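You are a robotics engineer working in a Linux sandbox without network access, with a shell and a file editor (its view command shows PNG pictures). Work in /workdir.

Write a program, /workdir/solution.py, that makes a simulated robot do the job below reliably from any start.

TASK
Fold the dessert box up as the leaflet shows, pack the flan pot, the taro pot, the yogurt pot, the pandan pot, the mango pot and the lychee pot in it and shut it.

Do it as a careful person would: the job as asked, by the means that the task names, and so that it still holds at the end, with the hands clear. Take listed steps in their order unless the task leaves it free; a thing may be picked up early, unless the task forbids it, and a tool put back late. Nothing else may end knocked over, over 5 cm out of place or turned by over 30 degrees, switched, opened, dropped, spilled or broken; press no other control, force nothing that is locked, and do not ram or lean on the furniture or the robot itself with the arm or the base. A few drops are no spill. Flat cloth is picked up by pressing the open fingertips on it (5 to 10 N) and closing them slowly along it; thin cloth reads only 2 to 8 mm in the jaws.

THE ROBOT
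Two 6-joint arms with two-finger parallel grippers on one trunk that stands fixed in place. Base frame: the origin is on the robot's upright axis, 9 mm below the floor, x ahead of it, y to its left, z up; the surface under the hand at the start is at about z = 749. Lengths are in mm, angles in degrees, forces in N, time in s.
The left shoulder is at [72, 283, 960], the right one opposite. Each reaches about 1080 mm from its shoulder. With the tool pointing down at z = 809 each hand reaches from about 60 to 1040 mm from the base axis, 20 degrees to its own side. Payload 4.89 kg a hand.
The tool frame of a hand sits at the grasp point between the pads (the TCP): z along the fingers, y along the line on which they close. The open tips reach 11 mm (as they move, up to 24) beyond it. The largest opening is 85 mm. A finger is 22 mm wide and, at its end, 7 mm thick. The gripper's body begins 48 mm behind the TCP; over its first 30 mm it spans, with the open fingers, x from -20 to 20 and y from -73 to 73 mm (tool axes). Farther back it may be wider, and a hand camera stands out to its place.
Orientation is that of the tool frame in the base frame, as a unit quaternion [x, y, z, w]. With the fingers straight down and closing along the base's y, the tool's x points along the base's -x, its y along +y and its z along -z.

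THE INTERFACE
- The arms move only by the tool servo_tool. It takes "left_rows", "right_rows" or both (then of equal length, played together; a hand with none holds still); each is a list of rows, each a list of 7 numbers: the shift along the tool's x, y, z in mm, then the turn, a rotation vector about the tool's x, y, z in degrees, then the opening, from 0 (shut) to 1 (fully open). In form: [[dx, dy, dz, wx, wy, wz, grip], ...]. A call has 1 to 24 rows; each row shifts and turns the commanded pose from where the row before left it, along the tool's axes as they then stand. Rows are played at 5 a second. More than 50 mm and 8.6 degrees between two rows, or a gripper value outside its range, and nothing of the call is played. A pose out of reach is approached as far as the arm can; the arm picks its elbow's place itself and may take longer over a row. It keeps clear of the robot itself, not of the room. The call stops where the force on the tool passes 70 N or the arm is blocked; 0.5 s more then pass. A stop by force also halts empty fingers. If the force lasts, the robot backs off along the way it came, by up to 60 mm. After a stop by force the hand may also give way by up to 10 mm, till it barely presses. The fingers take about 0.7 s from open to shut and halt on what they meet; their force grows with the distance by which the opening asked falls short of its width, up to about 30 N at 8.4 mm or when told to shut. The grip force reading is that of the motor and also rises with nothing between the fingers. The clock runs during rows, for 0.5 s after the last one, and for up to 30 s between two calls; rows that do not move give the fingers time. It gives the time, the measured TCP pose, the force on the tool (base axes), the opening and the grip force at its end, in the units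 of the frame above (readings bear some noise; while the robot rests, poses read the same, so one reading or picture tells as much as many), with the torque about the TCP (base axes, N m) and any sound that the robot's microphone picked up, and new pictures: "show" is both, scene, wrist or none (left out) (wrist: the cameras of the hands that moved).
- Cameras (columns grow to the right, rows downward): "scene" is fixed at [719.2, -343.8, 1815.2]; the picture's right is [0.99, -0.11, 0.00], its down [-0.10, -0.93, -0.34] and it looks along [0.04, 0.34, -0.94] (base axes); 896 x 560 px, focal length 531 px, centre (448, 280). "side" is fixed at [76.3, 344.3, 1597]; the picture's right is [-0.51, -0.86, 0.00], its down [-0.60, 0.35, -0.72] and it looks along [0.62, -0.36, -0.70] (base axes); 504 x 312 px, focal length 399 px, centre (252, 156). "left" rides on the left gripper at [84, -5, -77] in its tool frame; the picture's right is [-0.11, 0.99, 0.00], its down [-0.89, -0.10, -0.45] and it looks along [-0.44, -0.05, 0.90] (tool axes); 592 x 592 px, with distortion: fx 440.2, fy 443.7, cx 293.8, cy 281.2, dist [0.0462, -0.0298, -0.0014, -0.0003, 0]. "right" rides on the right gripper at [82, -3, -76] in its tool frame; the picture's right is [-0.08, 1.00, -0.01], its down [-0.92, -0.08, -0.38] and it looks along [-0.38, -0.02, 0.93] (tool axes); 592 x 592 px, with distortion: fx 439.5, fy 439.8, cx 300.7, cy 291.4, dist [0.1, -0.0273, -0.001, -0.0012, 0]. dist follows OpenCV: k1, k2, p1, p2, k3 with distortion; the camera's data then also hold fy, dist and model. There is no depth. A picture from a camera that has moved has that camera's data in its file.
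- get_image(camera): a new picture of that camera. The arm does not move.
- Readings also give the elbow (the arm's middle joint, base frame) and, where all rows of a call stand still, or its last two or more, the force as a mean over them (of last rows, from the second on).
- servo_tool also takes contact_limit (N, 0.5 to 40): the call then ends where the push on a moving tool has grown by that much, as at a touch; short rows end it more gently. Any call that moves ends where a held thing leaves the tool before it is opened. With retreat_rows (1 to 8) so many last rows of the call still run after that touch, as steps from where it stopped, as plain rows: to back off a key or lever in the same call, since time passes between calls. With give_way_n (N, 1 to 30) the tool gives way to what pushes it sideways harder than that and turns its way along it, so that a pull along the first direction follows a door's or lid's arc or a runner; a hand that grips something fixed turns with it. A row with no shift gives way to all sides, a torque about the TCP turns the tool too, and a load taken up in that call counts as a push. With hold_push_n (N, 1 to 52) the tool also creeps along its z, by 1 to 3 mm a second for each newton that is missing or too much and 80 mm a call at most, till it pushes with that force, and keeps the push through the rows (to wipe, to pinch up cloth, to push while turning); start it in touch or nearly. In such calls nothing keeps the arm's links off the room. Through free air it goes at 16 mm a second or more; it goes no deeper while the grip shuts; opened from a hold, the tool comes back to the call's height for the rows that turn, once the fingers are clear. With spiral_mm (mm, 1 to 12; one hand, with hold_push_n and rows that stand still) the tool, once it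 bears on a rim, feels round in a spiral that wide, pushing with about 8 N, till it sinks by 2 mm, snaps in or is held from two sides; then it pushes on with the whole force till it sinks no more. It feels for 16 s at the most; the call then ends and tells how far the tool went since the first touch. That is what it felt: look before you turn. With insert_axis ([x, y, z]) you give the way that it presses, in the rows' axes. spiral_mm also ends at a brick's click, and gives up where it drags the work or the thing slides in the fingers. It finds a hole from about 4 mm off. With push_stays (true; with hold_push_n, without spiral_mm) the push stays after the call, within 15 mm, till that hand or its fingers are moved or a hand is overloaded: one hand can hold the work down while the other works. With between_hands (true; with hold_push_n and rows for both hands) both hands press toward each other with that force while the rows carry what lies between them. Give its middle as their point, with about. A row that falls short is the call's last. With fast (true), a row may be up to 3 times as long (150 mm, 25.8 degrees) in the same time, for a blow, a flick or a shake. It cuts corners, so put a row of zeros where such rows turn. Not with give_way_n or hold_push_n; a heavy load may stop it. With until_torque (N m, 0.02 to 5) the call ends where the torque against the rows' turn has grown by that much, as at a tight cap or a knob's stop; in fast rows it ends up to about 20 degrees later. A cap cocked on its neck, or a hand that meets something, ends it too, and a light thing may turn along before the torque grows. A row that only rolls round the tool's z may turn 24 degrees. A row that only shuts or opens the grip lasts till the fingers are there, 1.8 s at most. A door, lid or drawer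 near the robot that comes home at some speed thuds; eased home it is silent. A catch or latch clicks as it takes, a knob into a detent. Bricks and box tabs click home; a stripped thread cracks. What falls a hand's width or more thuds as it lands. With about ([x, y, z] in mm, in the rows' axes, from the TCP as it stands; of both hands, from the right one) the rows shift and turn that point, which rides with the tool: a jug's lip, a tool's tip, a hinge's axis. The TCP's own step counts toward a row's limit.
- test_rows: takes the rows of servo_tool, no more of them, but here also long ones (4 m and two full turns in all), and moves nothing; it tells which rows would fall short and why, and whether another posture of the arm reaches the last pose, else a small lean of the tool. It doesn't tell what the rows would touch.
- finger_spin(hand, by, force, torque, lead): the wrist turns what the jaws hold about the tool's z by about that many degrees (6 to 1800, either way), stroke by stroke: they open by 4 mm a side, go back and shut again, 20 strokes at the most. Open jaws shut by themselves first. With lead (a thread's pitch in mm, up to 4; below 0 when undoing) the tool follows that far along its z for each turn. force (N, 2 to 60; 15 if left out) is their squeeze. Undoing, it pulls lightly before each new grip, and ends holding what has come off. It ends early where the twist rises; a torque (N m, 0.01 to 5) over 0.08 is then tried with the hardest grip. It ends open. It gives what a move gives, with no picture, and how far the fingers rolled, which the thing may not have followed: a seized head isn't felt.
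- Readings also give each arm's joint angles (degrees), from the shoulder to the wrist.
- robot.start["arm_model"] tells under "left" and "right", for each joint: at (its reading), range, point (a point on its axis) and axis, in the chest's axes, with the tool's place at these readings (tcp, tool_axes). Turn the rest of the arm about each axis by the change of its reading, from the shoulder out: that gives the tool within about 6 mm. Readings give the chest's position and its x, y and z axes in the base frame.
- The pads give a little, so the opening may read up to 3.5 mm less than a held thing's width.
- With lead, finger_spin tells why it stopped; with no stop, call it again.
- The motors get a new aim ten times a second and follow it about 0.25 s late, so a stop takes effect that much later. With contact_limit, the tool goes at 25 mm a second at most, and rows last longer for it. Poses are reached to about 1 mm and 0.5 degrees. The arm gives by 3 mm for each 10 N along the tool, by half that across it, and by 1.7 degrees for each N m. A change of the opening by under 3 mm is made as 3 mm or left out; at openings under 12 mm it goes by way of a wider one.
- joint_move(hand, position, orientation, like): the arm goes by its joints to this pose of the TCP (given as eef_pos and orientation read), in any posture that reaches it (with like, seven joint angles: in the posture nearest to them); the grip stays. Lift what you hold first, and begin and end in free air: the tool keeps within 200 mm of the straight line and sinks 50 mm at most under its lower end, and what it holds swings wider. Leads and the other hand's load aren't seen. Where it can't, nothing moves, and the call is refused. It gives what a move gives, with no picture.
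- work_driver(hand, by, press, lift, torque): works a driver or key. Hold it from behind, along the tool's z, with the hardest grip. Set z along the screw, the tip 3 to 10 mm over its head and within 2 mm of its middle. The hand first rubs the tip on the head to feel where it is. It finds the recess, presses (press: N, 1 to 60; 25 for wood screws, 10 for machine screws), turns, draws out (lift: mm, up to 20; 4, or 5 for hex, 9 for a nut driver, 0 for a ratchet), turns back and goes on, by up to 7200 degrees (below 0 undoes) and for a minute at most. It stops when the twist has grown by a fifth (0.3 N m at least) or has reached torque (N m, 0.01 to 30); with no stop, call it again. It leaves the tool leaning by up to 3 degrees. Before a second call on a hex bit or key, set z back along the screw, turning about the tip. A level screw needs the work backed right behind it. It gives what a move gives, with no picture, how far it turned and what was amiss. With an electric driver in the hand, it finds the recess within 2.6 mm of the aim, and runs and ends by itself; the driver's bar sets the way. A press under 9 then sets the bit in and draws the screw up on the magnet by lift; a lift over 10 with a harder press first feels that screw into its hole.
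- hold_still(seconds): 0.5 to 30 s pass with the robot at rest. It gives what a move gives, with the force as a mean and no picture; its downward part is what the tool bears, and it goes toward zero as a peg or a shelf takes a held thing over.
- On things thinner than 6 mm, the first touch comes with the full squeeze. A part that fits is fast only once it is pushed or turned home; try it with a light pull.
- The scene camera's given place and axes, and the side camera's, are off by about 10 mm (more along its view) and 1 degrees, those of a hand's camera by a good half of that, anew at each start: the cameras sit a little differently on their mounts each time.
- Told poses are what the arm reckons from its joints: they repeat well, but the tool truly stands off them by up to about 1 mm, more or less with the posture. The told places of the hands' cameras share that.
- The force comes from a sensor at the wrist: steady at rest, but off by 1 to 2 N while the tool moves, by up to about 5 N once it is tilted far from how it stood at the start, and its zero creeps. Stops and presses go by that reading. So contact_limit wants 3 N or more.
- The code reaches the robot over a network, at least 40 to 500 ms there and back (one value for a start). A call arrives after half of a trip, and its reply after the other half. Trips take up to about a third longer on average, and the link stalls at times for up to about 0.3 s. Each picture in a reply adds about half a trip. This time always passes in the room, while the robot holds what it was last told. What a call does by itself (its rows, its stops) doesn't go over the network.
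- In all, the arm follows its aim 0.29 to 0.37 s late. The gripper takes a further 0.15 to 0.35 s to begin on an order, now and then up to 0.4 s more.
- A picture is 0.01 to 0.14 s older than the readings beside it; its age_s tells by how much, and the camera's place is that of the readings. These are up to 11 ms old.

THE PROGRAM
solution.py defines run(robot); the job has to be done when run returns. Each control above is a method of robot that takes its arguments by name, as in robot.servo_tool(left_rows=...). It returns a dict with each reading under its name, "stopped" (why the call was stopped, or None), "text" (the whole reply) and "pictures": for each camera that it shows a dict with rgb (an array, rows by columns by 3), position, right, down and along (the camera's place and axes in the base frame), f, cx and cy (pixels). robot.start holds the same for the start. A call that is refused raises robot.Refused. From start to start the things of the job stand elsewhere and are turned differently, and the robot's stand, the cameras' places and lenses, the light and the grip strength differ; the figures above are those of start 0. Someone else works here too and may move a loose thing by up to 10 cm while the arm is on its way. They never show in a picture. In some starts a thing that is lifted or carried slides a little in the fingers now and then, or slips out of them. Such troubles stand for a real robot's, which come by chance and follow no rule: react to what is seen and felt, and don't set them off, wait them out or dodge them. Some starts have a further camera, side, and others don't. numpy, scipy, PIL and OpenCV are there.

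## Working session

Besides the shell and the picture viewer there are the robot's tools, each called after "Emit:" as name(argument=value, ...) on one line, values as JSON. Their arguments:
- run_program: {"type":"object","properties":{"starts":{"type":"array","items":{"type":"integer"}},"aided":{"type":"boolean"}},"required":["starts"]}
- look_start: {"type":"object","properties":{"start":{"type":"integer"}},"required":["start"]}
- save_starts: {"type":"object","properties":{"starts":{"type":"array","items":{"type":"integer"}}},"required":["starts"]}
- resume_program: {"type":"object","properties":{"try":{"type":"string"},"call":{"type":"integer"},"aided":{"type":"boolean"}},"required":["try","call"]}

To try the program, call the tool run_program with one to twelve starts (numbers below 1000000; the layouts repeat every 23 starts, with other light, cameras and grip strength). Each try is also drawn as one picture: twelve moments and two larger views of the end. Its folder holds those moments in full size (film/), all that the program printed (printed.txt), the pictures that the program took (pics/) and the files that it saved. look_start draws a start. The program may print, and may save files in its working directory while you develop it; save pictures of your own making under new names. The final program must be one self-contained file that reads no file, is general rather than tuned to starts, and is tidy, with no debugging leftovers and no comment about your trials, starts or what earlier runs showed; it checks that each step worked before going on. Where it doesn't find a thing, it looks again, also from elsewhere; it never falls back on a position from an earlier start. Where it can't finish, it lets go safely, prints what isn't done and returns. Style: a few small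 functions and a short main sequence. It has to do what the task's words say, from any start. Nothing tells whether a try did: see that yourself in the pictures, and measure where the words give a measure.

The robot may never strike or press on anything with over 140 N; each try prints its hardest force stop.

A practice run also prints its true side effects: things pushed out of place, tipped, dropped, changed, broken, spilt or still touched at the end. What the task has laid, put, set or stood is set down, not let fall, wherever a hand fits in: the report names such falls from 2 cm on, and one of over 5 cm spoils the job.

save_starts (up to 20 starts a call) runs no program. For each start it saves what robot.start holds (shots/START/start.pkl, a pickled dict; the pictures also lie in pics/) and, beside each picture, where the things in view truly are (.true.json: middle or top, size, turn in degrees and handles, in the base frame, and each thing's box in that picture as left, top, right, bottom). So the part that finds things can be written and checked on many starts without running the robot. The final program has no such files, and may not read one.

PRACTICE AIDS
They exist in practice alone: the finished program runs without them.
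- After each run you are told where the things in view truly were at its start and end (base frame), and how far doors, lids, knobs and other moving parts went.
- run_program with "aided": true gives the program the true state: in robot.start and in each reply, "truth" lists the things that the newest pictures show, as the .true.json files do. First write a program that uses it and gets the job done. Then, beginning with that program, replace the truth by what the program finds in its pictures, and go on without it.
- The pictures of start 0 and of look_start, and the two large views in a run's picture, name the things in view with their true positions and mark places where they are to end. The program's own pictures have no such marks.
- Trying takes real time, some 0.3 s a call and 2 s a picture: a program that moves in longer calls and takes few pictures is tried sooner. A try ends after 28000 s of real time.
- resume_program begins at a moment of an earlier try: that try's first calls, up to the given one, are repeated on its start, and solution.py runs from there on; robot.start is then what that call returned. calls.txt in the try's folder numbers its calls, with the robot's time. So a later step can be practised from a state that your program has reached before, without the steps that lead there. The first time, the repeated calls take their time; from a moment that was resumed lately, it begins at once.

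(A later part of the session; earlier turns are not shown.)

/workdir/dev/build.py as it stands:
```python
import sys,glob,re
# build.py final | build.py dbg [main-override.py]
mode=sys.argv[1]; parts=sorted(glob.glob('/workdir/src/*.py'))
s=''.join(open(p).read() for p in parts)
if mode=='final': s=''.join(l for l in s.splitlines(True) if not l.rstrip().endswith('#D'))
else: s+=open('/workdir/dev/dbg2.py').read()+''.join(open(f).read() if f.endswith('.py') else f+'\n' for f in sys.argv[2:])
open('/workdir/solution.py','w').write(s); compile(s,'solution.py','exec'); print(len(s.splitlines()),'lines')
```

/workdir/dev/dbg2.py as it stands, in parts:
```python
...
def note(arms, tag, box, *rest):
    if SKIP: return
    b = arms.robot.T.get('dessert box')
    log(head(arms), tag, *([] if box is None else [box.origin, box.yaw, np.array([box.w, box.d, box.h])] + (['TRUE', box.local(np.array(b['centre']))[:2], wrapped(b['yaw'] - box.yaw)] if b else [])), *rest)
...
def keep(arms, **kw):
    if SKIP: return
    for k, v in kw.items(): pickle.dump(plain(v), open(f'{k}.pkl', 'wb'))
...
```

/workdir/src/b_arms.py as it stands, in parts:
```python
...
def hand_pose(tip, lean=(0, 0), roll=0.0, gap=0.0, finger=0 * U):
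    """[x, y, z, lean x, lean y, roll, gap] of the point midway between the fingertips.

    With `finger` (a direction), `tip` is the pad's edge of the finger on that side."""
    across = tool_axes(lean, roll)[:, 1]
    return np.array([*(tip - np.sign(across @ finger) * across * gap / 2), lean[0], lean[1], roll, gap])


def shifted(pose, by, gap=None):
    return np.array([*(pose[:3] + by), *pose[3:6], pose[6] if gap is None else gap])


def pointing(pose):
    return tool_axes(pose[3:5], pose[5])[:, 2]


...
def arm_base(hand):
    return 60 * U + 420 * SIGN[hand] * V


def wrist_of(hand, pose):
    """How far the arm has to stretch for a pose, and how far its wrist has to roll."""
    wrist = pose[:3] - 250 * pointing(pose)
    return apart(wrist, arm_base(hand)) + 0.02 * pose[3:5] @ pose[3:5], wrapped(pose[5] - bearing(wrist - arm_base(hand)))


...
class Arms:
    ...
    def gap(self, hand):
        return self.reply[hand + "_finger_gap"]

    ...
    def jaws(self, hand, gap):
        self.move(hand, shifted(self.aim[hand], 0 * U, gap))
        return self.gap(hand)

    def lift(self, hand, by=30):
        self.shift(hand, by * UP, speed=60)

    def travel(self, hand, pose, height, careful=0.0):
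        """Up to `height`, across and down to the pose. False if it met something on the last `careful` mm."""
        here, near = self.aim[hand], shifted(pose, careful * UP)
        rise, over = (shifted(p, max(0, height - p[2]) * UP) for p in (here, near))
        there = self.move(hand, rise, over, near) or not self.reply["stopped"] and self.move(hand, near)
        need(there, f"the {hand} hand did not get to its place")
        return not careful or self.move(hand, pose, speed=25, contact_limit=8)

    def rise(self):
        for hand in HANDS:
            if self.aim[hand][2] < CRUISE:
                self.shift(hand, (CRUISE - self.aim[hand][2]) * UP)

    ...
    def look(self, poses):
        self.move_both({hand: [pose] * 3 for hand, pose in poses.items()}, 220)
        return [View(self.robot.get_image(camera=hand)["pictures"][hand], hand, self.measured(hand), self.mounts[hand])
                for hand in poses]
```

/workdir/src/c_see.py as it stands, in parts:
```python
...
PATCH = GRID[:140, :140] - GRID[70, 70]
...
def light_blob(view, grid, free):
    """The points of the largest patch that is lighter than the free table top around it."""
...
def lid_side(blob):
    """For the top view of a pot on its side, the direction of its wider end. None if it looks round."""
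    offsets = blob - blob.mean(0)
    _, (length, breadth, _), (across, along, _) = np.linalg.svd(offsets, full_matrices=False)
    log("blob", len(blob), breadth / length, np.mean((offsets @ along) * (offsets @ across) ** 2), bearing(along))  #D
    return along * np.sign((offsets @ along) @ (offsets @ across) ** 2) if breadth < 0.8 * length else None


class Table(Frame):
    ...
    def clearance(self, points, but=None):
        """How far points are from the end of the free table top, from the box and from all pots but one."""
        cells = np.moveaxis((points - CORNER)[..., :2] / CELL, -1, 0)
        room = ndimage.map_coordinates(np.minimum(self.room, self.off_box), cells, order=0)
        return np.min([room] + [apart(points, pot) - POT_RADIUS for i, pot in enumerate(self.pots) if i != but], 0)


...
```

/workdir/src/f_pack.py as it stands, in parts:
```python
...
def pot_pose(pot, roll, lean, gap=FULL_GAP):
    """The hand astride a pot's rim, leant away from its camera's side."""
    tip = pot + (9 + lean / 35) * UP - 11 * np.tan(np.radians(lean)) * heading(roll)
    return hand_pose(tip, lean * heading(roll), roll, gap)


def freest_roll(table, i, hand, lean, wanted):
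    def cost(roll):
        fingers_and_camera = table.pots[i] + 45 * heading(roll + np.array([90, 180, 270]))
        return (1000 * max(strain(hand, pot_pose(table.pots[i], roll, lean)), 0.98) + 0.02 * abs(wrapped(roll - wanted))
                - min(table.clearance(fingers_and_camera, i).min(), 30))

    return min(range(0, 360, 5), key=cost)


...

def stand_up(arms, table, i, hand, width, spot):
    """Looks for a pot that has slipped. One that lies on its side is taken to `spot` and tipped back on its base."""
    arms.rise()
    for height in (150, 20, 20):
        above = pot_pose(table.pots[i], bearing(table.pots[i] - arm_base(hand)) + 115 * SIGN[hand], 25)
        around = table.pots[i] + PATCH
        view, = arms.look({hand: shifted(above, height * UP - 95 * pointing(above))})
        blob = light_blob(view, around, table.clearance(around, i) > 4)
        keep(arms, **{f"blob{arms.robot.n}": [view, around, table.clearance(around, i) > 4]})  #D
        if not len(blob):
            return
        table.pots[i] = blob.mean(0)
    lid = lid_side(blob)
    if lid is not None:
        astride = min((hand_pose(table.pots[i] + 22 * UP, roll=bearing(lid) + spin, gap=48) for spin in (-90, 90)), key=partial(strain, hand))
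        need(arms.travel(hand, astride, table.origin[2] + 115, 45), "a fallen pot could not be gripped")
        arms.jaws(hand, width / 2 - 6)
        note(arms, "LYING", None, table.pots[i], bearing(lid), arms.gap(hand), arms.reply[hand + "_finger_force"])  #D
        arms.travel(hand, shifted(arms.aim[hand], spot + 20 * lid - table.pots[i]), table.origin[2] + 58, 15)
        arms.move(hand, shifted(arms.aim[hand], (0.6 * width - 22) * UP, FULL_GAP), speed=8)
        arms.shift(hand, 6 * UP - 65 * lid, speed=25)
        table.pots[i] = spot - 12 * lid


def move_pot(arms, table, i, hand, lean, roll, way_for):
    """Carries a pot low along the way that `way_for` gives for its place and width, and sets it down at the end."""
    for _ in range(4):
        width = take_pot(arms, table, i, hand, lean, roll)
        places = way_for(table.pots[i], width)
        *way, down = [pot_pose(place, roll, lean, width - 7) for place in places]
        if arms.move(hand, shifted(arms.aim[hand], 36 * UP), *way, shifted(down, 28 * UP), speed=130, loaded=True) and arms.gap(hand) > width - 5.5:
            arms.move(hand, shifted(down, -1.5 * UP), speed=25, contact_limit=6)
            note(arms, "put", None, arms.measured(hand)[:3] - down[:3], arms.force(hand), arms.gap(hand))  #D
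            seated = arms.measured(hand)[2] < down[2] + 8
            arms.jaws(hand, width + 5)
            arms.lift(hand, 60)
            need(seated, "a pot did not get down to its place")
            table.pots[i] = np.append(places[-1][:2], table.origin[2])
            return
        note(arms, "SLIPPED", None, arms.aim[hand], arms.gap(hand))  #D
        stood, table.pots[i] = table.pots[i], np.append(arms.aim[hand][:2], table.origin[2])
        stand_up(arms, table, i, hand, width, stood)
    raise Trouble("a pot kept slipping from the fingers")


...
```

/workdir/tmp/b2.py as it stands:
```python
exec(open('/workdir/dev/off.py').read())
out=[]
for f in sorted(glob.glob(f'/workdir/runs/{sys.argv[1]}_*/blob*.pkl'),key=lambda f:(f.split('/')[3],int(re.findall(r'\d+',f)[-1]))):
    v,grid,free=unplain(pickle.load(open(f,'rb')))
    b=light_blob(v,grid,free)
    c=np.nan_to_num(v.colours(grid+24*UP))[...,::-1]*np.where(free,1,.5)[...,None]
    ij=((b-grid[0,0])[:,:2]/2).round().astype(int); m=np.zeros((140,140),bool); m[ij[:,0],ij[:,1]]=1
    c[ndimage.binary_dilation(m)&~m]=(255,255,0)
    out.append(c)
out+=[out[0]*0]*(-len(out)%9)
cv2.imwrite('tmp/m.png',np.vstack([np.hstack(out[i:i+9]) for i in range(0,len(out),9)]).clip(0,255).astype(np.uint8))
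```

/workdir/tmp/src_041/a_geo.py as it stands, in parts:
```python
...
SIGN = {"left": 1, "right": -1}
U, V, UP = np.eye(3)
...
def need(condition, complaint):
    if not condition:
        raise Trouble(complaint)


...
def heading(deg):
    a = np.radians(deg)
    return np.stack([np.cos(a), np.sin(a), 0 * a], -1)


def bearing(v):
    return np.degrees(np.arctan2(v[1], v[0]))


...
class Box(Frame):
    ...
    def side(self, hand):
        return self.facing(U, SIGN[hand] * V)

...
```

Emit:
run_program(starts=[11,12,14,17,18], aided=true)

```text
start 11: the program ran to its end; ended at 275 s after 145 calls; force stops 0; side effects: none; picture: runs/043_start11/film.png
truly, at the start (base frame, mm): dessert box middle [820.0, 108.0, 733.0], turned 159.0 degrees; flan pot middle [705.0, 389.0, 743.0], turned -157.0 degrees; dessert box inside top [819.0, 106.0, 735.0], turned 159.0 degrees; taro pot middle [631.0, 299.0, 743.0], turned -35.0 degrees; yogurt pot middle [1018.0, -241.0, 743.0], turned -7.0 degrees; pandan pot middle [1013.0, -443.0, 743.0], turned 46.0 degrees; mango pot middle [819.0, -362.0, 743.0], turned 61.0 degrees; lychee pot middle [855.0, 405.0, 743.0], turned -16.0 degrees; dessert box right front ear middle [740.0, 255.0, 733.0], turned to -0.0 degrees (shut 90.0, open 0.0); dessert box right side middle [701.0, 155.0, 733.0], turned to 0.0 degrees (shut 90.0, open 0.0); dessert box wall top middle [872.0, 242.0, 733.0], turned to -0.0 degrees (shut 90.0, open 0.0); dessert box inner wall middle [884.0, 272.0, 733.0], turned to -0.0 degrees (shut 90.0, open 0.0); dessert box front wall middle [860.0, 211.0, 733.0], turned to -0.0 degrees (shut 90.0, open 0.0); dessert box right back ear middle [662.0, 55.0, 733.0],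 turned to 0.0 degrees (shut 90.0, open 0.0)
truly, at the end (base frame, mm): dessert box middle [820.0, 108.0, 733.0], turned 159.0 degrees; flan pot middle [699.0, 380.0, 753.0], turned 174.0 degrees; dessert box inside top [819.0, 106.0, 735.0], turned 159.0 degrees; taro pot middle [614.0, 236.0, 753.0], turned -74.0 degrees; yogurt pot middle [1018.0, -241.0, 743.0], turned -7.0 degrees; pandan pot middle [1013.0, -443.0, 743.0], turned 46.0 degrees; mango pot middle [824.0, -374.0, 753.0], turned 26.0 degrees; lychee pot middle [855.0, 405.0, 743.0], turned -16.0 degrees; dessert box lid flap middle [706.0, -186.0, 733.0], turned to 0.0 degrees (shut 90.0, open 0.0); dessert box left lid wing middle [850.0, -138.0, 733.0], turned to 0.0 degrees (shut 90.0, open 0.0); dessert box lid middle [742.0, -93.0, 733.0], turned to -0.0 degrees (shut 90.0, open 0.0); dessert box right front ear middle [740.0, 255.0, 733.0], turned to 0.0 degrees (shut 90.0, open 0.0); dessert box left back ear middle [901.0, -38.0, 733.0], turned to 0.0 degrees (shut 90.0, open 0.0); dessert box right lid wing middle [632.0, -54.0, 733.0], turned to 0.0 degrees (shut 90.0, open 0.0); dessert box back wall middle [780.0, 5.0, 733.0], turned to 0.0 degrees (shut 90.0, open 0.0); dessert box right side middle [701.0, 155.0, 733.0], turned to 0.0 degrees (shut 90.0, open 0.0)
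truly, parts that move: dessert box right front ear turns from 90 (shut) to 0 (open) degrees: -0 at the start, -0 to -0 on the way, 0 at the end; dessert box right side turns from 90 (shut) to 0 (open) degrees: 0 at the start, 0 to 0 on the way, 0 at the end; dessert box wall top turns from 90 (shut) to 0 (open) degrees: -0 at the start, -0 to -0 on the way, -0 at the end; dessert box inner wall turns from 90 (shut) to 0 (open) degrees: -0 at the start, -0 to -0 on the way, -0 at the end; dessert box front wall turns from 90 (shut) to 0 (open) degrees: -0 at the start, -0 to -0 on the way, 0 at the end; dessert box right back ear turns from 90 (shut) to 0 (open) degrees: 0 at the start, 0 to 0 on the way, 0 at the end; dessert box left lid wing turns from 90 (shut) to 0 (open) degrees: 0 at the start, 0 to 0 on the way, 0 at the end; dessert box lid flap turns from 90 (shut) to 0 (open) degrees: 0 at the start, 0 to 0 on the way, 0 at the end

start 12: the program ran to its end; ended at 218 s after 124 calls; force stops 0; side effects: none; picture: runs/043_start12/film.png
truly, at the start (base frame, mm): dessert box middle [760.0, 3.0, 743.0], turned -151.0 degrees; flan pot middle [766.0, 347.0, 754.0], turned -74.0 degrees; dessert box inside top [760.0, 2.0, 744.0], turned -151.0 degrees; taro pot middle [904.0, -407.0, 754.0], turned -57.0 degrees; yogurt pot middle [703.0, -388.0, 754.0], turned 38.0 degrees; pandan pot middle [647.0, 279.0, 754.0], turned -15.0 degrees; mango pot middle [980.0, 210.0, 754.0], turned -3.0 degrees; lychee pot middle [1027.0, -334.0, 754.0], turned 140.0 degrees; dessert box inner wall middle [684.0, 140.0, 743.0], turned to -0.0 degrees (shut 90.0, open 0.0); dessert box wall top middle [698.0, 116.0, 743.0], turned to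 -0.0 degrees (shut 90.0, open 0.0); dessert box front wall middle [711.0, 91.0, 743.0], turned to -0.0 degrees (shut 90.0, open 0.0); dessert box right lid wing middle [753.0, -226.0, 743.0], turned to 0.0 degrees (shut 90.0, open 0.0); dessert box left front ear middle [822.0, 154.0, 743.0], turned to -0.0 degrees (shut 90.0, open 0.0); dessert box right front ear middle [599.0, 32.0, 743.0], turned to -0.0 degrees (shut 90.0, open 0.0); dessert box right back ear middle [696.0, -145.0, 743.0], turned to 0.0 degrees (shut 90.0, open 0.0); dessert box lid flap middle [897.0, -247.0, 743.0], turned to 0.0 degrees (shut 90.0, open 0.0)
truly, at the end (base frame, mm): dessert box middle [760.0, 3.0, 743.0], turned -151.0 degrees; flan pot middle [778.0, 348.0, 764.0], turned -82.0 degrees; dessert box inside top [760.0, 2.0, 745.0], turned -151.0 degrees; taro pot middle [904.0, -407.0, 754.0], turned -57.0 degrees; yogurt pot middle [696.0, -399.0, 764.0], turned 93.0 degrees; pandan pot middle [638.0, 269.0, 764.0], turned -37.0 degrees; mango pot middle [980.0, 210.0, 754.0], turned -3.0 degrees; lychee pot middle [1027.0, -334.0, 754.0], turned 140.0 degrees; dessert box right lid wing middle [753.0, -226.0, 743.0], turned to 0.0 degrees (shut 90.0, open 0.0); dessert box right back ear middle [696.0, -145.0, 743.0], turned to 0.0 degrees (shut 90.0, open 0.0); dessert box lid flap middle [897.0, -247.0, 743.0], turned to 0.0 degrees (shut 90.0, open 0.0); dessert box lid middle [854.0, -168.0, 743.0], turned to -0.0 degrees (shut 90.0, open 0.0); dessert box right side middle [648.0, -58.0, 743.0], turned to 0.0 degrees (shut 90.0, open 0.0); dessert box back wall middle [808.0, -84.0, 743.0], turned to -0.0 degrees (shut 90.0, open 0.0); dessert box left lid wing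 middle [957.0, -114.0, 743.0], turned to 0.0 degrees (shut 90.0, open 0.0); dessert box inner wall middle [684.0, 140.0, 743.0], turned to -0.0 degrees (shut 90.0, open 0.0)
truly, parts that move: dessert box inner wall turns from 90 (shut) to 0 (open) degrees: -0 at the start, -0 to -0 on the way, -0 at the end; dessert box wall top turns from 90 (shut) to 0 (open) degrees: -0 at the start, -0 to -0 on the way, -0 at the end; dessert box front wall turns from 90 (shut) to 0 (open) degrees: -0 at the start, -0 to -0 on the way, 0 at the end; dessert box right lid wing turns from 90 (shut) to 0 (open) degrees: 0 at the start, 0 to 0 on the way, 0 at the end; dessert box left front ear turns from 90 (shut) to 0 (open) degrees: -0 at the start, -0 to -0 on the way, 0 at the end; dessert box right front ear turns from 90 (shut) to 0 (open) degrees: -0 at the start, -0 to -0 on the way, 0 at the end; dessert box right back ear turns from 90 (shut) to 0 (open) degrees: 0 at the start, 0 to 0 on the way, 0 at the end; dessert box lid flap turns from 90 (shut) to 0 (open) degrees: 0 at the start, 0 to 0 on the way, 0 at the end

start 14: the program ran to its end; ended at 219 s after 124 calls; force stops 0; side effects: none; picture: runs/043_start14/film.png
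truly, at the start (base frame, mm): dessert box middle [824.0, -179.0, 732.0], turned 140.0 degrees; flan pot middle [848.0, 38.0, 744.0], turned 116.0 degrees; dessert box inside top [823.0, -180.0, 734.0], turned 140.0 degrees; taro pot middle [723.0, 49.0, 744.0], turned -121.0 degrees; yogurt pot middle [857.0, -574.0, 744.0], turned -102.0 degrees; pandan pot middle [714.0, -612.0, 744.0], turned 4.0 degrees; mango pot middle [972.0, 4.0, 744.0], turned 39.0 degrees; lychee pot middle [685.0, -525.0, 744.0], turned 78.0 degrees; dessert box lid flap middle [638.0, -397.0, 732.0], turned to 0.0 degrees (shut 90.0, open 0.0); dessert box lid middle [697.0, -328.0, 732.0], turned to -0.0 degrees (shut 90.0, open 0.0); dessert box right lid wing middle [603.0, -253.0, 732.0], turned to 0.0 degrees (shut 90.0, open 0.0); dessert box left lid wing middle [786.0, -408.0, 732.0], turned to 0.0 degrees (shut 90.0, open 0.0); dessert box back wall middle [759.0, -255.0, 732.0], turned to -0.0 degrees (shut 90.0, open 0.0); dessert box right back ear middle [659.0, -170.0, 732.0], turned to 0.0 degrees (shut 90.0, open 0.0); dessert box left back ear middle [859.0, -340.0, 732.0], turned to 0.0 degrees (shut 90.0, open 0.0)
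truly, at the end (base frame, mm): dessert box middle [824.0, -179.0, 732.0], turned 140.0 degrees; flan pot middle [848.0, 38.0, 744.0], turned 116.0 degrees; dessert box inside top [823.0, -180.0, 734.0], turned 140.0 degrees; taro pot middle [726.0, 61.0, 754.0], turned -162.0 degrees; yogurt pot middle [857.0, -574.0, 744.0], turned -102.0 degrees; pandan pot middle [699.0, -616.0, 754.0], turned -39.0 degrees; mango pot middle [972.0, 4.0, 744.0], turned 39.0 degrees; lychee pot middle [672.0, -525.0, 754.0], turned 71.0 degrees; dessert box lid flap middle [638.0, -397.0, 732.0], turned to 0.0 degrees (shut 90.0, open 0.0); dessert box left lid wing middle [786.0, -408.0, 732.0], turned to 0.0 degrees (shut 90.0, open 0.0); dessert box lid middle [697.0, -328.0, 732.0], turned to -0.0 degrees (shut 90.0, open 0.0); dessert box right lid wing middle [603.0, -253.0, 732.0], turned to -0.0 degrees (shut 90.0, open 0.0); dessert box left back ear middle [859.0, -340.0, 732.0], turned to 0.0 degrees (shut 90.0, open 0.0); dessert box back wall middle [759.0, -255.0, 732.0], turned to -0.0 degrees (shut 90.0, open 0.0); dessert box right back ear middle [659.0, -170.0, 732.0], turned to 0.0 degrees (shut 90.0, open 0.0); dessert box left side middle [924.0, -263.0, 732.0], turned to 0.0 degrees (shut 90.0, open 0.0)
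truly, parts that move: dessert box lid flap turns from 90 (shut) to 0 (open) degrees: 0 at the start, 0 to 0 on the way, 0 at the end; dessert box lid turns from 90 (shut) to 0 (open) degrees: -0 at the start, -0 to -0 on the way, -0 at the end; dessert box right lid wing turns from 90 (shut) to 0 (open) degrees: 0 at the start, 0 to 0 on the way, -0 at the end; dessert box left lid wing turns from 90 (shut) to 0 (open) degrees: 0 at the start, 0 to 0 on the way, 0 at the end; dessert box back wall turns from 90 (shut) to 0 (open) degrees: -0 at the start, -0 to -0 on the way, -0 at the end; dessert box right back ear turns from 90 (shut) to 0 (open) degrees: 0 at the start, 0 to 0 on the way, 0 at the end; dessert box left back ear turns from 90 (shut) to 0 (open) degrees: 0 at the start, 0 to 0 on the way, 0 at the end; dessert box left side turns from 90 (shut) to 0 (open) degrees: 0 at the start, 0 to 0 on the way, 0 at the end

start 17: the program ran to its end; ended at 190 s after 94 calls; force stops 0; side effects: none; picture: runs/043_start17/film.png
truly, at the start (base frame, mm): dessert box middle [790.0, 76.0, 747.0], turned 161.0 degrees; flan pot middle [1067.0, 394.0, 756.0], turned 13.0 degrees; dessert box inside top [789.0, 74.0, 748.0], turned 161.0 degrees; taro pot middle [721.0, -320.0, 756.0], turned -130.0 degrees; yogurt pot middle [922.0, 417.0, 756.0], turned 25.0 degrees; pandan pot middle [750.0, 382.0, 756.0], turned -35.0 degrees; mango pot middle [840.0, -314.0, 756.0], turned 169.0 degrees; lychee pot middle [997.0, -287.0, 756.0], turned -131.0 degrees
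truly, at the end (base frame, mm): dessert box middle [790.0, 76.0, 747.0], turned 161.0 degrees; flan pot middle [1067.0, 394.0, 756.0], turned 13.0 degrees; dessert box inside top [789.0, 74.0, 748.0], turned 161.0 degrees; taro pot middle [702.0, -337.0, 756.0], turned -128.0 degrees; yogurt pot middle [922.0, 417.0, 756.0], turned 25.0 degrees; pandan pot middle [758.0, 383.0, 769.0], turned -71.0 degrees; mango pot middle [840.0, -314.0, 756.0], turned 169.0 degrees; lychee pot middle [997.0, -287.0, 756.0], turned -131.0 degrees; dessert box lid flap middle [696.0, -192.0, 747.0], turned to 0.0 degrees (shut 90.0, open 0.0); dessert box lid middle [726.0, -107.0, 747.0], turned to -0.0 degrees (shut 90.0, open 0.0); dessert box left lid wing middle [838.0, -150.0, 747.0], turned to 0.0 degrees (shut 90.0, open 0.0); dessert box right lid wing middle [611.0, -71.0, 747.0], turned to -0.0 degrees (shut 90.0, open 0.0); dessert box back wall middle [757.0, -18.0, 747.0], turned to 0.0 degrees (shut 90.0, open 0.0); dessert box left back ear middle [881.0, -60.0, 747.0], turned to 0.0 degrees (shut 90.0, open 0.0); dessert box right front ear middle [699.0, 213.0, 747.0], turned to 0.0 degrees (shut 90.0, open 0.0); dessert box right back ear middle [634.0, 27.0, 747.0], turned to 0.0 degrees (shut 90.0, open 0.0)
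truly, parts that move: dessert box inner wall turns from 90 (shut) to 0 (open) degrees: -0 at the start, -0 to -0 on the way, -0 at the end; dessert box wall top turns from 90 (shut) to 0 (open) degrees: -0 at the start, -0 to -0 on the way, -0 at the end; dessert box front wall turns from 90 (shut) to 0 (open) degrees: -0 at the start, -0 to -0 on the way, 0 at the end; dessert box left lid wing turns from 90 (shut) to 0 (open) degrees: 0 at the start, 0 to 0 on the way, 0 at the end; dessert box right front ear turns from 90 (shut) to 0 (open) degrees: -0 at the start, -0 to -0 on the way, 0 at the end; dessert box lid flap turns from 90 (shut) to 0 (open) degrees: 0 at the start, 0 to 0 on the way, 0 at the end; dessert box left front ear turns from 90 (shut) to 0 (open) degrees: -0 at the start, -0 to -0 on the way, 0 at the end; dessert box lid turns from 90 (shut) to 0 (open) degrees: -0 at the start, -0 to -0 on the way, -0 at the end

start 18: the program ran to its end; ended at 220 s after 125 calls; force stops 0; side effects: none; picture: runs/043_start18/film.png
truly, at the start (base frame, mm): dessert box middle [782.0, 43.0, 740.0], turned -163.0 degrees; flan pot middle [664.0, -397.0, 750.0], turned 167.0 degrees; dessert box inside top [782.0, 41.0, 742.0], turned -163.0 degrees; taro pot middle [749.0, 408.0, 750.0], turned 13.0 degrees; yogurt pot middle [977.0, -420.0, 750.0], turned -146.0 degrees; pandan pot middle [918.0, 249.0, 750.0], turned 143.0 degrees; mango pot middle [702.0, -296.0, 750.0], turned -9.0 degrees; lychee pot middle [914.0, 380.0, 750.0], turned -174.0 degrees; dessert box right back ear middle [695.0, -92.0, 740.0], turned to 0.0 degrees (shut 90.0, open 0.0); dessert box right lid wing middle [736.0, -185.0, 740.0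], turned to 0.0 degrees (shut 90.0, open 0.0); dessert box right side middle [664.0, 6.0, 740.0], turned to 0.0 degrees (shut 90.0, open 0.0)
truly, at the end (base frame, mm): dessert box middle [782.0, 43.0, 740.0], turned -163.0 degrees; flan pot middle [654.0, -397.0, 761.0], turned -142.0 degrees; dessert box inside top [782.0, 41.0, 742.0], turned -163.0 degrees; taro pot middle [761.0, 410.0, 761.0], turned -38.0 degrees; yogurt pot middle [977.0, -420.0, 750.0], turned -146.0 degrees; pandan pot middle [918.0, 249.0, 750.0], turned 143.0 degrees; mango pot middle [695.0, -304.0, 761.0], turned -44.0 degrees; lychee pot middle [914.0, 380.0, 750.0], turned -174.0 degrees; dessert box right lid wing middle [736.0, -185.0, 740.0], turned to 0.0 degrees (shut 90.0, open 0.0); dessert box lid flap middle [870.0, -237.0, 740.0], turned to -0.0 degrees (shut 90.0, open 0.0); dessert box right back ear middle [695.0, -92.0, 740.0], turned to 0.0 degrees (shut 90.0, open 0.0); dessert box lid middle [842.0, -148.0, 740.0], turned to 0.0 degrees (shut 90.0, open 0.0); dessert box back wall middle [813.0, -55.0, 740.0], turned to -0.0 degrees (shut 90.0, open 0.0); dessert box right side middle [664.0, 6.0, 740.0], turned to 0.0 degrees (shut 90.0, open 0.0); dessert box inner wall middle [734.0, 196.0, 740.0], turned to -0.0 degrees (shut 90.0, open 0.0); dessert box left lid wing middle [950.0, -118.0, 740.0], turned to 0.0 degrees (shut 90.0, open 0.0)
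truly, parts that move: dessert box right back ear turns from 90 (shut) to 0 (open) degrees: 0 at the start, 0 to 0 on the way, 0 at the end; dessert box right lid wing turns from 90 (shut) to 0 (open) degrees: 0 at the start, 0 to 0 on the way, 0 at the end; dessert box right side turns from 90 (shut) to 0 (open) degrees: 0 at the start, 0 to 0 on the way, 0 at the end; dessert box lid flap turns from 90 (shut) to 0 (open) degrees: 0 at the start, 0 to 0 on the way, -0 at the end; dessert box left front ear turns from 90 (shut) to 0 (open) degrees: -0 at the start, -0 to -0 on the way, 0 at the end; dessert box lid turns from 90 (shut) to 0 (open) degrees: 0 at the start, 0 to 0 on the way, 0 at the end; dessert box inner wall turns from 90 (shut) to 0 (open) degrees: -0 at the start, -0 to -0 on the way, -0 at the end; dessert box wall top turns from 90 (shut) to 0 (open) degrees: -0 at the start, -0 to -0 on the way, -0 at the end
```

```bash
cd /workdir && for d in runs/043_*; do echo == $d; grep -E "TIPP|blob|LYING|AFTER|>>" $d/log.txt | cut -c1-130; done; python3 tmp/b2.py 043
```

```text
== runs/043_start11
#64 t113 TIPPED ('taro pot', [626.0, 236.0, 754.0], 82) lid should be 5.00
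blob 258 0.60 -189.82 -175.77
#76 t144 LYING [623.9 235.3 732.5] 4.23 24.00 29.40
#83 t155 AFTER ('taro pot', [614.0, 236.0, 753.0], 82) [613.6 238.  732.5]
#96 t180 TIPPED ('flan pot', [708.0, 387.0, 754.0], 82) lid should be 50.00
blob 234 0.58 -329.73 -131.66
#108 t207 LYING [708.1 386.9 732.5] 48.34 23.10 25.50
#115 t217 AFTER ('flan pot', [699.0, 380.0, 753.0], 82) [697.7 380.7 732.5]
#128 t244 TIPPED ('mango pot', [817.0, -365.0, 753.0], 82) lid should be 110.00
blob 290 0.69 160.00 110.33
#138 t264 LYING [ 816.2 -364.4  732.5] 110.33 22.90 25.70
#145 t275 AFTER ('mango pot', [824.0, -374.0, 753.0], 82) [ 823.  -373.4  732.5]
== runs/043_start12
#44 t77 TIPPED ('flan pot', [769.0, 347.0, 764.0], 82) lid should be -175.00
blob 247 0.52 149.22 -173.73
#54 t93 LYING [766.1 347.5 742. ] -173.73 24.50 21.60
#61 t103 AFTER ('flan pot', [778.0, 348.0, 764.0], 82) [778.6 348.9 742. ]
#74 t129 TIPPED ('pandan pot', [642.0, 279.0, 764.0], 82) lid should be 50.00
blob 285 0.63 -198.90 -128.12
#86 t154 LYING [639.7 278.7 742. ] 51.88 24.50 22.00
#93 t163 AFTER ('pandan pot', [638.0, 269.0, 764.0], 82) [638.8 268.7 742. ]
#107 t191 TIPPED ('yogurt pot', [704.0, -391.0, 764.0], 82) lid should be 40.00
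blob 295 0.62 -198.93 -140.81
#117 t207 LYING [ 702.7 -391.7  742. ] 39.19 24.50 21.70
#124 t217 AFTER ('yogurt pot', [696.0, -399.0, 764.0], 82) [ 694.1 -395.4  742. ]
== runs/043_start14
#45 t78 TIPPED ('taro pot', [722.0, 49.0, 754.0], 82) lid should be -105.00
blob 342 0.68 193.87 -106.36
#55 t96 LYING [722.4  48.9 730.7] -106.36 25.90 22.80
#62 t106 AFTER ('taro pot', [726.0, 61.0, 754.0], 82) [725.7  59.5 730.7]
#76 t135 TIPPED ('pandan pot', [715.0, -612.0, 754.0], 82) lid should be 50.00
blob 323 0.67 -328.67 -130.38
#86 t151 LYING [ 713.5 -612.5  730.7] 49.62 25.50 22.40
#93 t162 AFTER ('pandan pot', [699.0, -616.0, 754.0], 82) [ 706.8 -620.8  730.7]
#106 t186 TIPPED ('lychee pot', [686.0, -526.0, 754.0], 82) lid should be -30.00
blob 297 0.61 -207.21 159.93
#117 t208 LYING [ 686.4 -524.1  730.7] -20.07 25.50 22.70
#124 t219 AFTER ('lychee pot', [672.0, -525.0, 754.0], 82) [ 674.1 -522.   730.7]
== runs/043_start17
#45 t93 TIPPED ('pandan pot', [747.0, 384.0, 769.0], 81) lid should be -175.00
blob 297 0.57 264.82 -175.00
#55 t112 LYING [748.7 383.3 746.1] -175.00 22.30 13.40
#62 t123 AFTER ('pandan pot', [758.0, 383.0, 769.0], 81) [763.  381.7 746.1]
#77 t159 TIPPED ('taro pot', [719.0, -322.0, 769.0], 81) lid should be 40.00
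blob 315 0.57 -226.74 -139.05
#87 t178 LYING [ 717.3 -323.2  746.1] 40.95 22.30 13.50
#94 t189 AFTER ('taro pot', [702.0, -337.0, 756.0], 0) [ 710.8 -328.4  746.1]
== runs/043_start18
#45 t81 TIPPED ('taro pot', [754.0, 408.0, 761.0], 81) lid should be -165.00
blob 308 0.62 165.94 -165.42
#55 t96 LYING [754.5 407.9 738.8] -165.42 22.30 14.10
#62 t106 AFTER ('taro pot', [761.0, 410.0, 761.0], 81) [761.1 411.  738.8]
#77 t138 TIPPED ('mango pot', [698.0, -294.0, 761.0], 81) lid should be 40.00
blob 278 0.59 257.20 40.32
#87 t154 LYING [ 696.3 -295.   738.8] 40.32 22.80 12.60
#94 t164 AFTER ('mango pot', [695.0, -304.0, 761.0], 81) [ 693.7 -303.4  738.8]
   >>#102 right hand out of reach, approached as far as the arm can: row 12 (row 12: joint 6 at its end (1 is at the shoulder); sh
   >>#103 right hand out of reach, approached as far as the arm can: row 11 (row 11: joint 6 at its end (1 is at the shoulder); sh
#107 t189 TIPPED ('flan pot', [668.0, -398.0, 761.0], 81) lid should be -15.00
blob 226 0.50 -285.59 165.20
#118 t210 LYING [ 666.8 -397.7  738.8] -14.80 22.80 17.70
#125 t220 AFTER ('flan pot', [654.0, -397.0, 761.0], 81) [ 653.4 -395.1  738.8]
```

View /workdir/tmp/m.png

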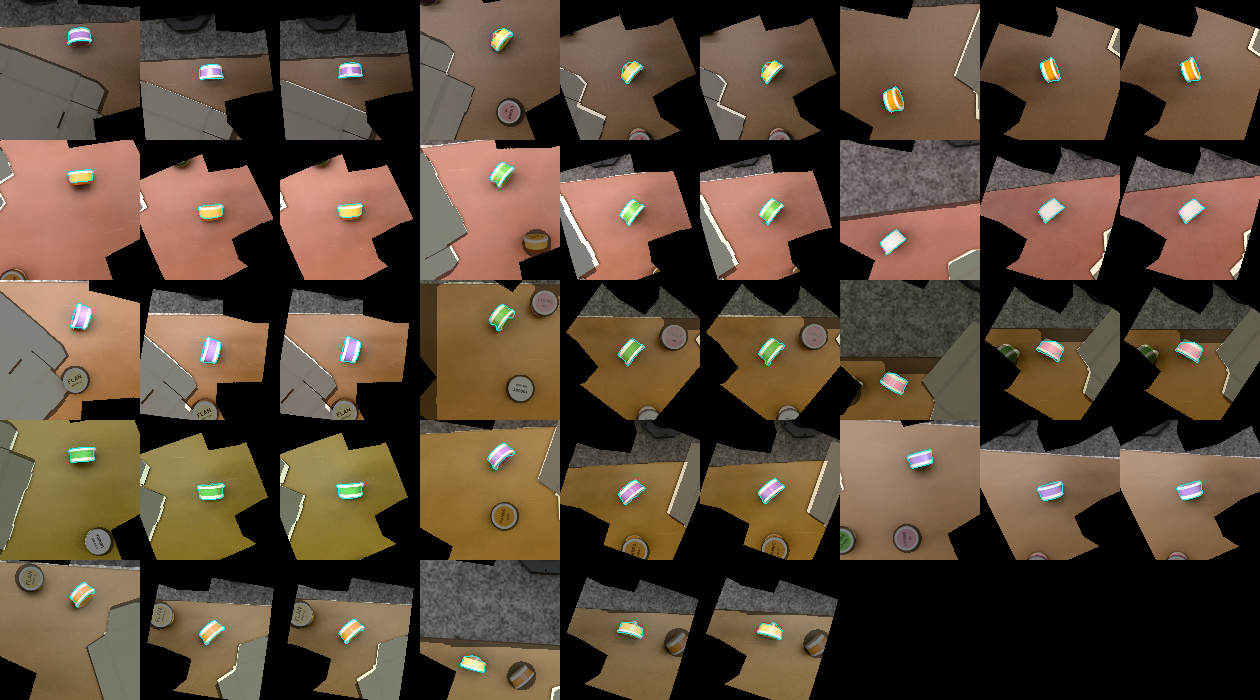

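```bash
cd /workdir && python3 - <<'E'
s=open('src/f_pack.py').read()
a=s.index('def stand_up('); b=s.index('def move_pot(')
s=s[:a]+'''def find_fallen(arms, table, i, hand):
    """Looks straight down on a pot that has slipped. Gives the way its lid faces if it lies on its side."""
    arms.rise()
    for height in (150, 20, 20):
        around, above = table.pots[i] + PATCH, pot_pose(table.pots[i], sideways(hand, table.pots[i]), 25)
        view, = arms.look({hand: shifted(above, height * UP - 95 * pointing(above))})
        blob = light_blob(view, around, table.clearance(around, i) > 4)
        keep(arms, **{f"blob{arms.robot.n}": [view, around, table.clearance(around, i) > 4]})  #D
        if not len(blob):
            return None
        table.pots[i] = blob.mean(0)
    return lid_side(blob)


def stand_up(arms, table, i, hand, width, spot):
    """Tilts a pot that lies on its side back on its base at `spot`. A hemmed-in one is first fetched out by its ends."""
    for _ in range(3):
        lid = find_fallen(arms, table, i, hand)
        if lid is None:
            return
        free = table.clearance(table.pots[i] + 42 * np.cross(lid, [UP, -UP]), i).min() > 0
        size, spin, lean, way = (width, 0, 42, sideways(hand, spot)) if free else (width / 2, 90, 0, bearing(-lid))
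        astride = min((hand_pose(table.pots[i] + 7 * free * lid + 12 * UP, roll=bearing(lid) + spin + flip, gap=size + 18)
                       for flip in (0, 180)), key=lambda pose: abs(wrist_of(hand, pose)[1]))
        need(arms.travel(hand, astride, table.origin[2] + 115, 55), "a fallen pot could not be gripped")
        arms.jaws(hand, size - 7)
        note(arms, "LYING", None, table.pots[i], bearing(lid), free, arms.gap(hand), arms.reply[hand + "_finger_force"])  #D
        tilted = hand_pose(spot + lean * (UP / 6 - heading(way) / 2) + 11 * UP, lean * heading(way), astride[5] + way - bearing(-lid), size - 7)
        arms.travel(hand, tilted, table.origin[2] + 55, 25)
        arms.jaws(hand, size + 18)
        arms.lift(hand, 60)
        table.pots[i] = spot


'''+s[b:]
s=s.replace('''def freest_roll(''','''def sideways(hand, point):
    """The bearing toward which a hand at this point leans with ease."""
    return bearing(point - arm_base(hand)) + 115 * SIGN[hand]


def freest_roll(''')
open('src/f_pack.py','w').write(s)
E
python3 dev/build.py dbg dev/t_tip.py
```

```text
1226 lines
```

Emit:
run_program(starts=[14,20,22], aided=true)

```text
start 14: the program ran to its end; ended at 288 s after 163 calls; force stops 0; side effects: none; picture: runs/044_start14/film.png
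truly, at the start (base frame, mm): dessert box middle [824.0, -179.0, 732.0], turned 140.0 degrees; flan pot middle [848.0, 38.0, 744.0], turned 116.0 degrees; dessert box inside top [823.0, -180.0, 734.0], turned 140.0 degrees; taro pot middle [723.0, 49.0, 744.0], turned -121.0 degrees; yogurt pot middle [857.0, -574.0, 744.0], turned -102.0 degrees; pandan pot middle [714.0, -612.0, 744.0], turned 4.0 degrees; mango pot middle [972.0, 4.0, 744.0], turned 39.0 degrees; lychee pot middle [685.0, -525.0, 744.0], turned 78.0 degrees; dessert box lid flap middle [638.0, -397.0, 732.0], turned to 0.0 degrees (shut 90.0, open 0.0); dessert box lid middle [697.0, -328.0, 732.0], turned to -0.0 degrees (shut 90.0, open 0.0); dessert box right lid wing middle [603.0, -253.0, 732.0], turned to 0.0 degrees (shut 90.0, open 0.0); dessert box left lid wing middle [786.0, -408.0, 732.0], turned to 0.0 degrees (shut 90.0, open 0.0); dessert box back wall middle [759.0, -255.0, 732.0], turned to -0.0 degrees (shut 90.0, open 0.0); dessert box right back ear middle [659.0, -170.0, 732.0], turned to 0.0 degrees (shut 90.0, open 0.0); dessert box left back ear middle [859.0, -340.0, 732.0], turned to 0.0 degrees (shut 90.0, open 0.0)
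truly, at the end (base frame, mm): dessert box middle [824.0, -179.0, 732.0], turned 140.0 degrees; flan pot middle [848.0, 38.0, 744.0], turned 116.0 degrees; dessert box inside top [823.0, -180.0, 734.0], turned 140.0 degrees; taro pot middle [722.0, 44.0, 744.0], turned -61.0 degrees; yogurt pot middle [857.0, -574.0, 744.0], turned -102.0 degrees; pandan pot middle [710.0, -616.0, 744.0], turned 17.0 degrees; mango pot middle [972.0, 4.0, 744.0], turned 39.0 degrees; lychee pot middle [696.0, -509.0, 744.0], turned 46.0 degrees; dessert box lid flap middle [638.0, -397.0, 732.0], turned to 0.0 degrees (shut 90.0, open 0.0); dessert box left lid wing middle [786.0, -408.0, 732.0], turned to 0.0 degrees (shut 90.0, open 0.0); dessert box lid middle [697.0, -328.0, 732.0], turned to -0.0 degrees (shut 90.0, open 0.0); dessert box left back ear middle [859.0, -340.0, 732.0], turned to 0.0 degrees (shut 90.0, open 0.0); dessert box right lid wing middle [603.0, -253.0, 732.0], turned to -0.0 degrees (shut 90.0, open 0.0); dessert box back wall middle [759.0, -255.0, 732.0], turned to -0.0 degrees (shut 90.0, open 0.0); dessert box right back ear middle [659.0, -170.0, 732.0], turned to 0.0 degrees (shut 90.0, open 0.0); dessert box left side middle [924.0, -263.0, 732.0], turned to 0.0 degrees (shut 90.0, open 0.0)
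truly, parts that move: dessert box lid flap turns from 90 (shut) to 0 (open) degrees: 0 at the start, 0 to 0 on the way, 0 at the end; dessert box lid turns from 90 (shut) to 0 (open) degrees: -0 at the start, -0 to -0 on the way, -0 at the end; dessert box right lid wing turns from 90 (shut) to 0 (open) degrees: 0 at the start, 0 to 0 on the way, -0 at the end; dessert box left lid wing turns from 90 (shut) to 0 (open) degrees: 0 at the start, 0 to 0 on the way, 0 at the end; dessert box back wall turns from 90 (shut) to 0 (open) degrees: -0 at the start, -0 to -0 on the way, -0 at the end; dessert box right back ear turns from 90 (shut) to 0 (open) degrees: 0 at the start, 0 to 0 on the way, 0 at the end; dessert box left back ear turns from 90 (shut) to 0 (open) degrees: 0 at the start, 0 to 0 on the way, 0 at the end; dessert box left side turns from 90 (shut) to 0 (open) degrees: 0 at the start, 0 to 0 on the way, 0 at the end

start 20: the program ran to its end; ended at 272 s after 148 calls; force stops 0; side effects: none; picture: runs/044_start20/film.png
truly, at the start (base frame, mm): dessert box middle [790.0, 172.0, 749.0], turned -165.0 degrees; flan pot middle [752.0, 487.0, 760.0], turned -136.0 degrees; dessert box inside top [790.0, 170.0, 750.0], turned -165.0 degrees; taro pot middle [940.0, -260.0, 760.0], turned -91.0 degrees; yogurt pot middle [885.0, 589.0, 760.0], turned 122.0 degrees; pandan pot middle [836.0, -203.0, 760.0], turned 31.0 degrees; mango pot middle [681.0, 445.0, 760.0], turned -66.0 degrees; lychee pot middle [820.0, -285.0, 760.0], turned 161.0 degrees; dessert box right lid wing middle [728.0, -49.0, 749.0], turned to 0.0 degrees (shut 90.0, open 0.0); dessert box inner wall middle [749.0, 330.0, 749.0], turned to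 -0.0 degrees (shut 90.0, open 0.0); dessert box wall top middle [757.0, 299.0, 749.0], turned to -0.0 degrees (shut 90.0, open 0.0); dessert box front wall middle [765.0, 269.0, 749.0], turned to -0.0 degrees (shut 90.0, open 0.0); dessert box lid flap middle [861.0, -105.0, 749.0], turned to -0.0 degrees (shut 90.0, open 0.0); dessert box right front ear middle [643.0, 235.0, 749.0], turned to -0.0 degrees (shut 90.0, open 0.0); dessert box right back ear middle [692.0, 46.0, 749.0], turned to 0.0 degrees (shut 90.0, open 0.0); dessert box lid middle [838.0, -17.0, 749.0], turned to -0.0 degrees (shut 90.0, open 0.0)
truly, at the end (base frame, mm): dessert box middle [790.0, 172.0, 749.0], turned -165.0 degrees; flan pot middle [760.0, 479.0, 760.0], turned -19.0 degrees; dessert box inside top [790.0, 170.0, 750.0], turned -165.0 degrees; taro pot middle [940.0, -260.0, 760.0], turned -91.0 degrees; yogurt pot middle [885.0, 589.0, 760.0], turned 122.0 degrees; pandan pot middle [836.0, -203.0, 760.0], turned 31.0 degrees; mango pot middle [680.0, 438.0, 760.0], turned -180.0 degrees; lychee pot middle [823.0, -275.0, 760.0], turned 131.0 degrees; dessert box lid flap middle [861.0, -105.0, 749.0], turned to 0.0 degrees (shut 90.0, open 0.0); dessert box right lid wing middle [728.0, -49.0, 749.0], turned to 0.0 degrees (shut 90.0, open 0.0); dessert box inner wall middle [749.0, 330.0, 749.0], turned to -0.0 degrees (shut 90.0, open 0.0); dessert box lid middle [839.0, -17.0, 749.0], turned to 0.0 degrees (shut 90.0, open 0.0); dessert box right front ear middle [643.0, 235.0, 749.0], turned to 0.0 degrees (shut 90.0, open 0.0); dessert box wall top middle [757.0, 299.0, 749.0], turned to -0.0 degrees (shut 90.0, open 0.0); dessert box front wall middle [765.0, 269.0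, 749.0], turned to 0.0 degrees (shut 90.0, open 0.0); dessert box left lid wing middle [950.0, 8.0, 749.0], turned to 0.0 degrees (shut 90.0, open 0.0)
truly, parts that move: dessert box right lid wing turns from 90 (shut) to 0 (open) degrees: 0 at the start, 0 to 0 on the way, 0 at the end; dessert box inner wall turns from 90 (shut) to 0 (open) degrees: -0 at the start, -0 to -0 on the way, -0 at the end; dessert box wall top turns from 90 (shut) to 0 (open) degrees: -0 at the start, -0 to -0 on the way, -0 at the end; dessert box front wall turns from 90 (shut) to 0 (open) degrees: -0 at the start, -0 to -0 on the way, 0 at the end; dessert box lid flap turns from 90 (shut) to 0 (open) degrees: -0 at the start, -0 to -0 on the way, 0 at the end; dessert box right front ear turns from 90 (shut) to 0 (open) degrees: -0 at the start, -0 to -0 on the way, 0 at the end; dessert box right back ear turns from 90 (shut) to 0 (open) degrees: 0 at the start, 0 to 0 on the way, 0 at the end; dessert box lid turns from 90 (shut) to 0 (open) degrees: -0 at the start, -0 to -0 on the way, 0 at the end

start 22: the program ran to its end; ended at 250 s after 148 calls; force stops 0; side effects: none; picture: runs/044_start22/film.png
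truly, at the start (base frame, mm): dessert box middle [775.0, -52.0, 734.0], turned 20.0 degrees; flan pot middle [716.0, 369.0, 744.0], turned -157.0 degrees; dessert box inside top [775.0, -50.0, 736.0], turned 20.0 degrees; taro pot middle [978.0, -373.0, 744.0], turned -42.0 degrees; yogurt pot middle [961.0, 237.0, 744.0], turned -3.0 degrees; pandan pot middle [909.0, 387.0, 744.0], turned 176.0 degrees; mango pot middle [778.0, -434.0, 744.0], turned -55.0 degrees; lychee pot middle [648.0, -214.0, 744.0], turned -132.0 degrees; dessert box lid flap middle [677.0, 215.0, 734.0], turned to 0.0 degrees (shut 90.0, open 0.0); dessert box left lid wing middle [601.0, 95.0, 734.0], turned to 0.0 degrees (shut 90.0, open 0.0); dessert box lid middle [708.0, 131.0, 734.0], turned to -0.0 degrees (shut 90.0, open 0.0); dessert box right lid wing middle [814.0, 173.0, 734.0], turned to 0.0 degrees (shut 90.0, open 0.0); dessert box left back ear middle [625.0, -2.0, 734.0], turned to 0.0 degrees (shut 90.0, open 0.0); dessert box left side middle [658.0, -95.0, 734.0], turned to 0.0 degrees (shut 90.0, open 0.0); dessert box left front ear middle [692.0, -188.0, 734.0], turned to -0.0 degrees (shut 90.0, open 0.0); dessert box back wall middle [741.0, 42.0, 734.0], turned to -0.0 degrees (shut 90.0, open 0.0)
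truly, at the end (base frame, mm): dessert box middle [776.0, -52.0, 734.0], turned 20.0 degrees; flan pot middle [718.0, 361.0, 745.0], turned -38.0 degrees; dessert box inside top [775.0, -50.0, 736.0], turned 20.0 degrees; taro pot middle [978.0, -373.0, 744.0], turned -42.0 degrees; yogurt pot middle [961.0, 237.0, 744.0], turned -3.0 degrees; pandan pot middle [909.0, 387.0, 744.0], turned 176.0 degrees; mango pot middle [784.0, -420.0, 745.0], turned -37.0 degrees; lychee pot middle [647.0, -205.0, 745.0], turned 88.0 degrees; dessert box left front ear middle [693.0, -188.0, 734.0], turned to 0.0 degrees (shut 90.0, open 0.0); dessert box left side middle [658.0, -95.0, 734.0], turned to 0.0 degrees (shut 90.0, open 0.0); dessert box wall top middle [820.0, -174.0, 734.0], turned to -0.0 degrees (shut 90.0, open 0.0); dessert box inner wall middle [831.0, -203.0, 734.0], turned to -0.0 degrees (shut 90.0, open 0.0); dessert box front wall middle [810.0, -146.0, 734.0], turned to 0.0 degrees (shut 90.0, open 0.0); dessert box left back ear middle [625.0, -2.0, 734.0], turned to 0.0 degrees (shut 90.0, open 0.0); dessert box back wall middle [741.0, 42.0, 734.0], turned to -0.0 degrees (shut 90.0, open 0.0); dessert box right front ear middle [926.0, -102.0, 734.0], turned to 0.0 degrees (shut 90.0, open 0.0)
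truly, parts that move: dessert box lid flap turns from 90 (shut) to 0 (open) degrees: 0 at the start, 0 to 0 on the way, 0 at the end; dessert box left lid wing turns from 90 (shut) to 0 (open) degrees: 0 at the start, 0 to 0 on the way, 0 at the end; dessert box lid turns from 90 (shut) to 0 (open) degrees: -0 at the start, -0 to -0 on the way, 0 at the end; dessert box right lid wing turns from 90 (shut) to 0 (open) degrees: 0 at the start, 0 to 0 on the way, 0 at the end; dessert box left back ear turns from 90 (shut) to 0 (open) degrees: 0 at the start, 0 to 0 on the way, 0 at the end; dessert box left side turns from 90 (shut) to 0 (open) degrees: 0 at the start, 0 to 0 on the way, 0 at the end; dessert box left front ear turns from 90 (shut) to 0 (open) degrees: -0 at the start, -0 to -0 on the way, 0 at the end; dessert box back wall turns from 90 (shut) to 0 (open) degrees: -0 at the start, -0 to -0 on the way, -0 at the end
```

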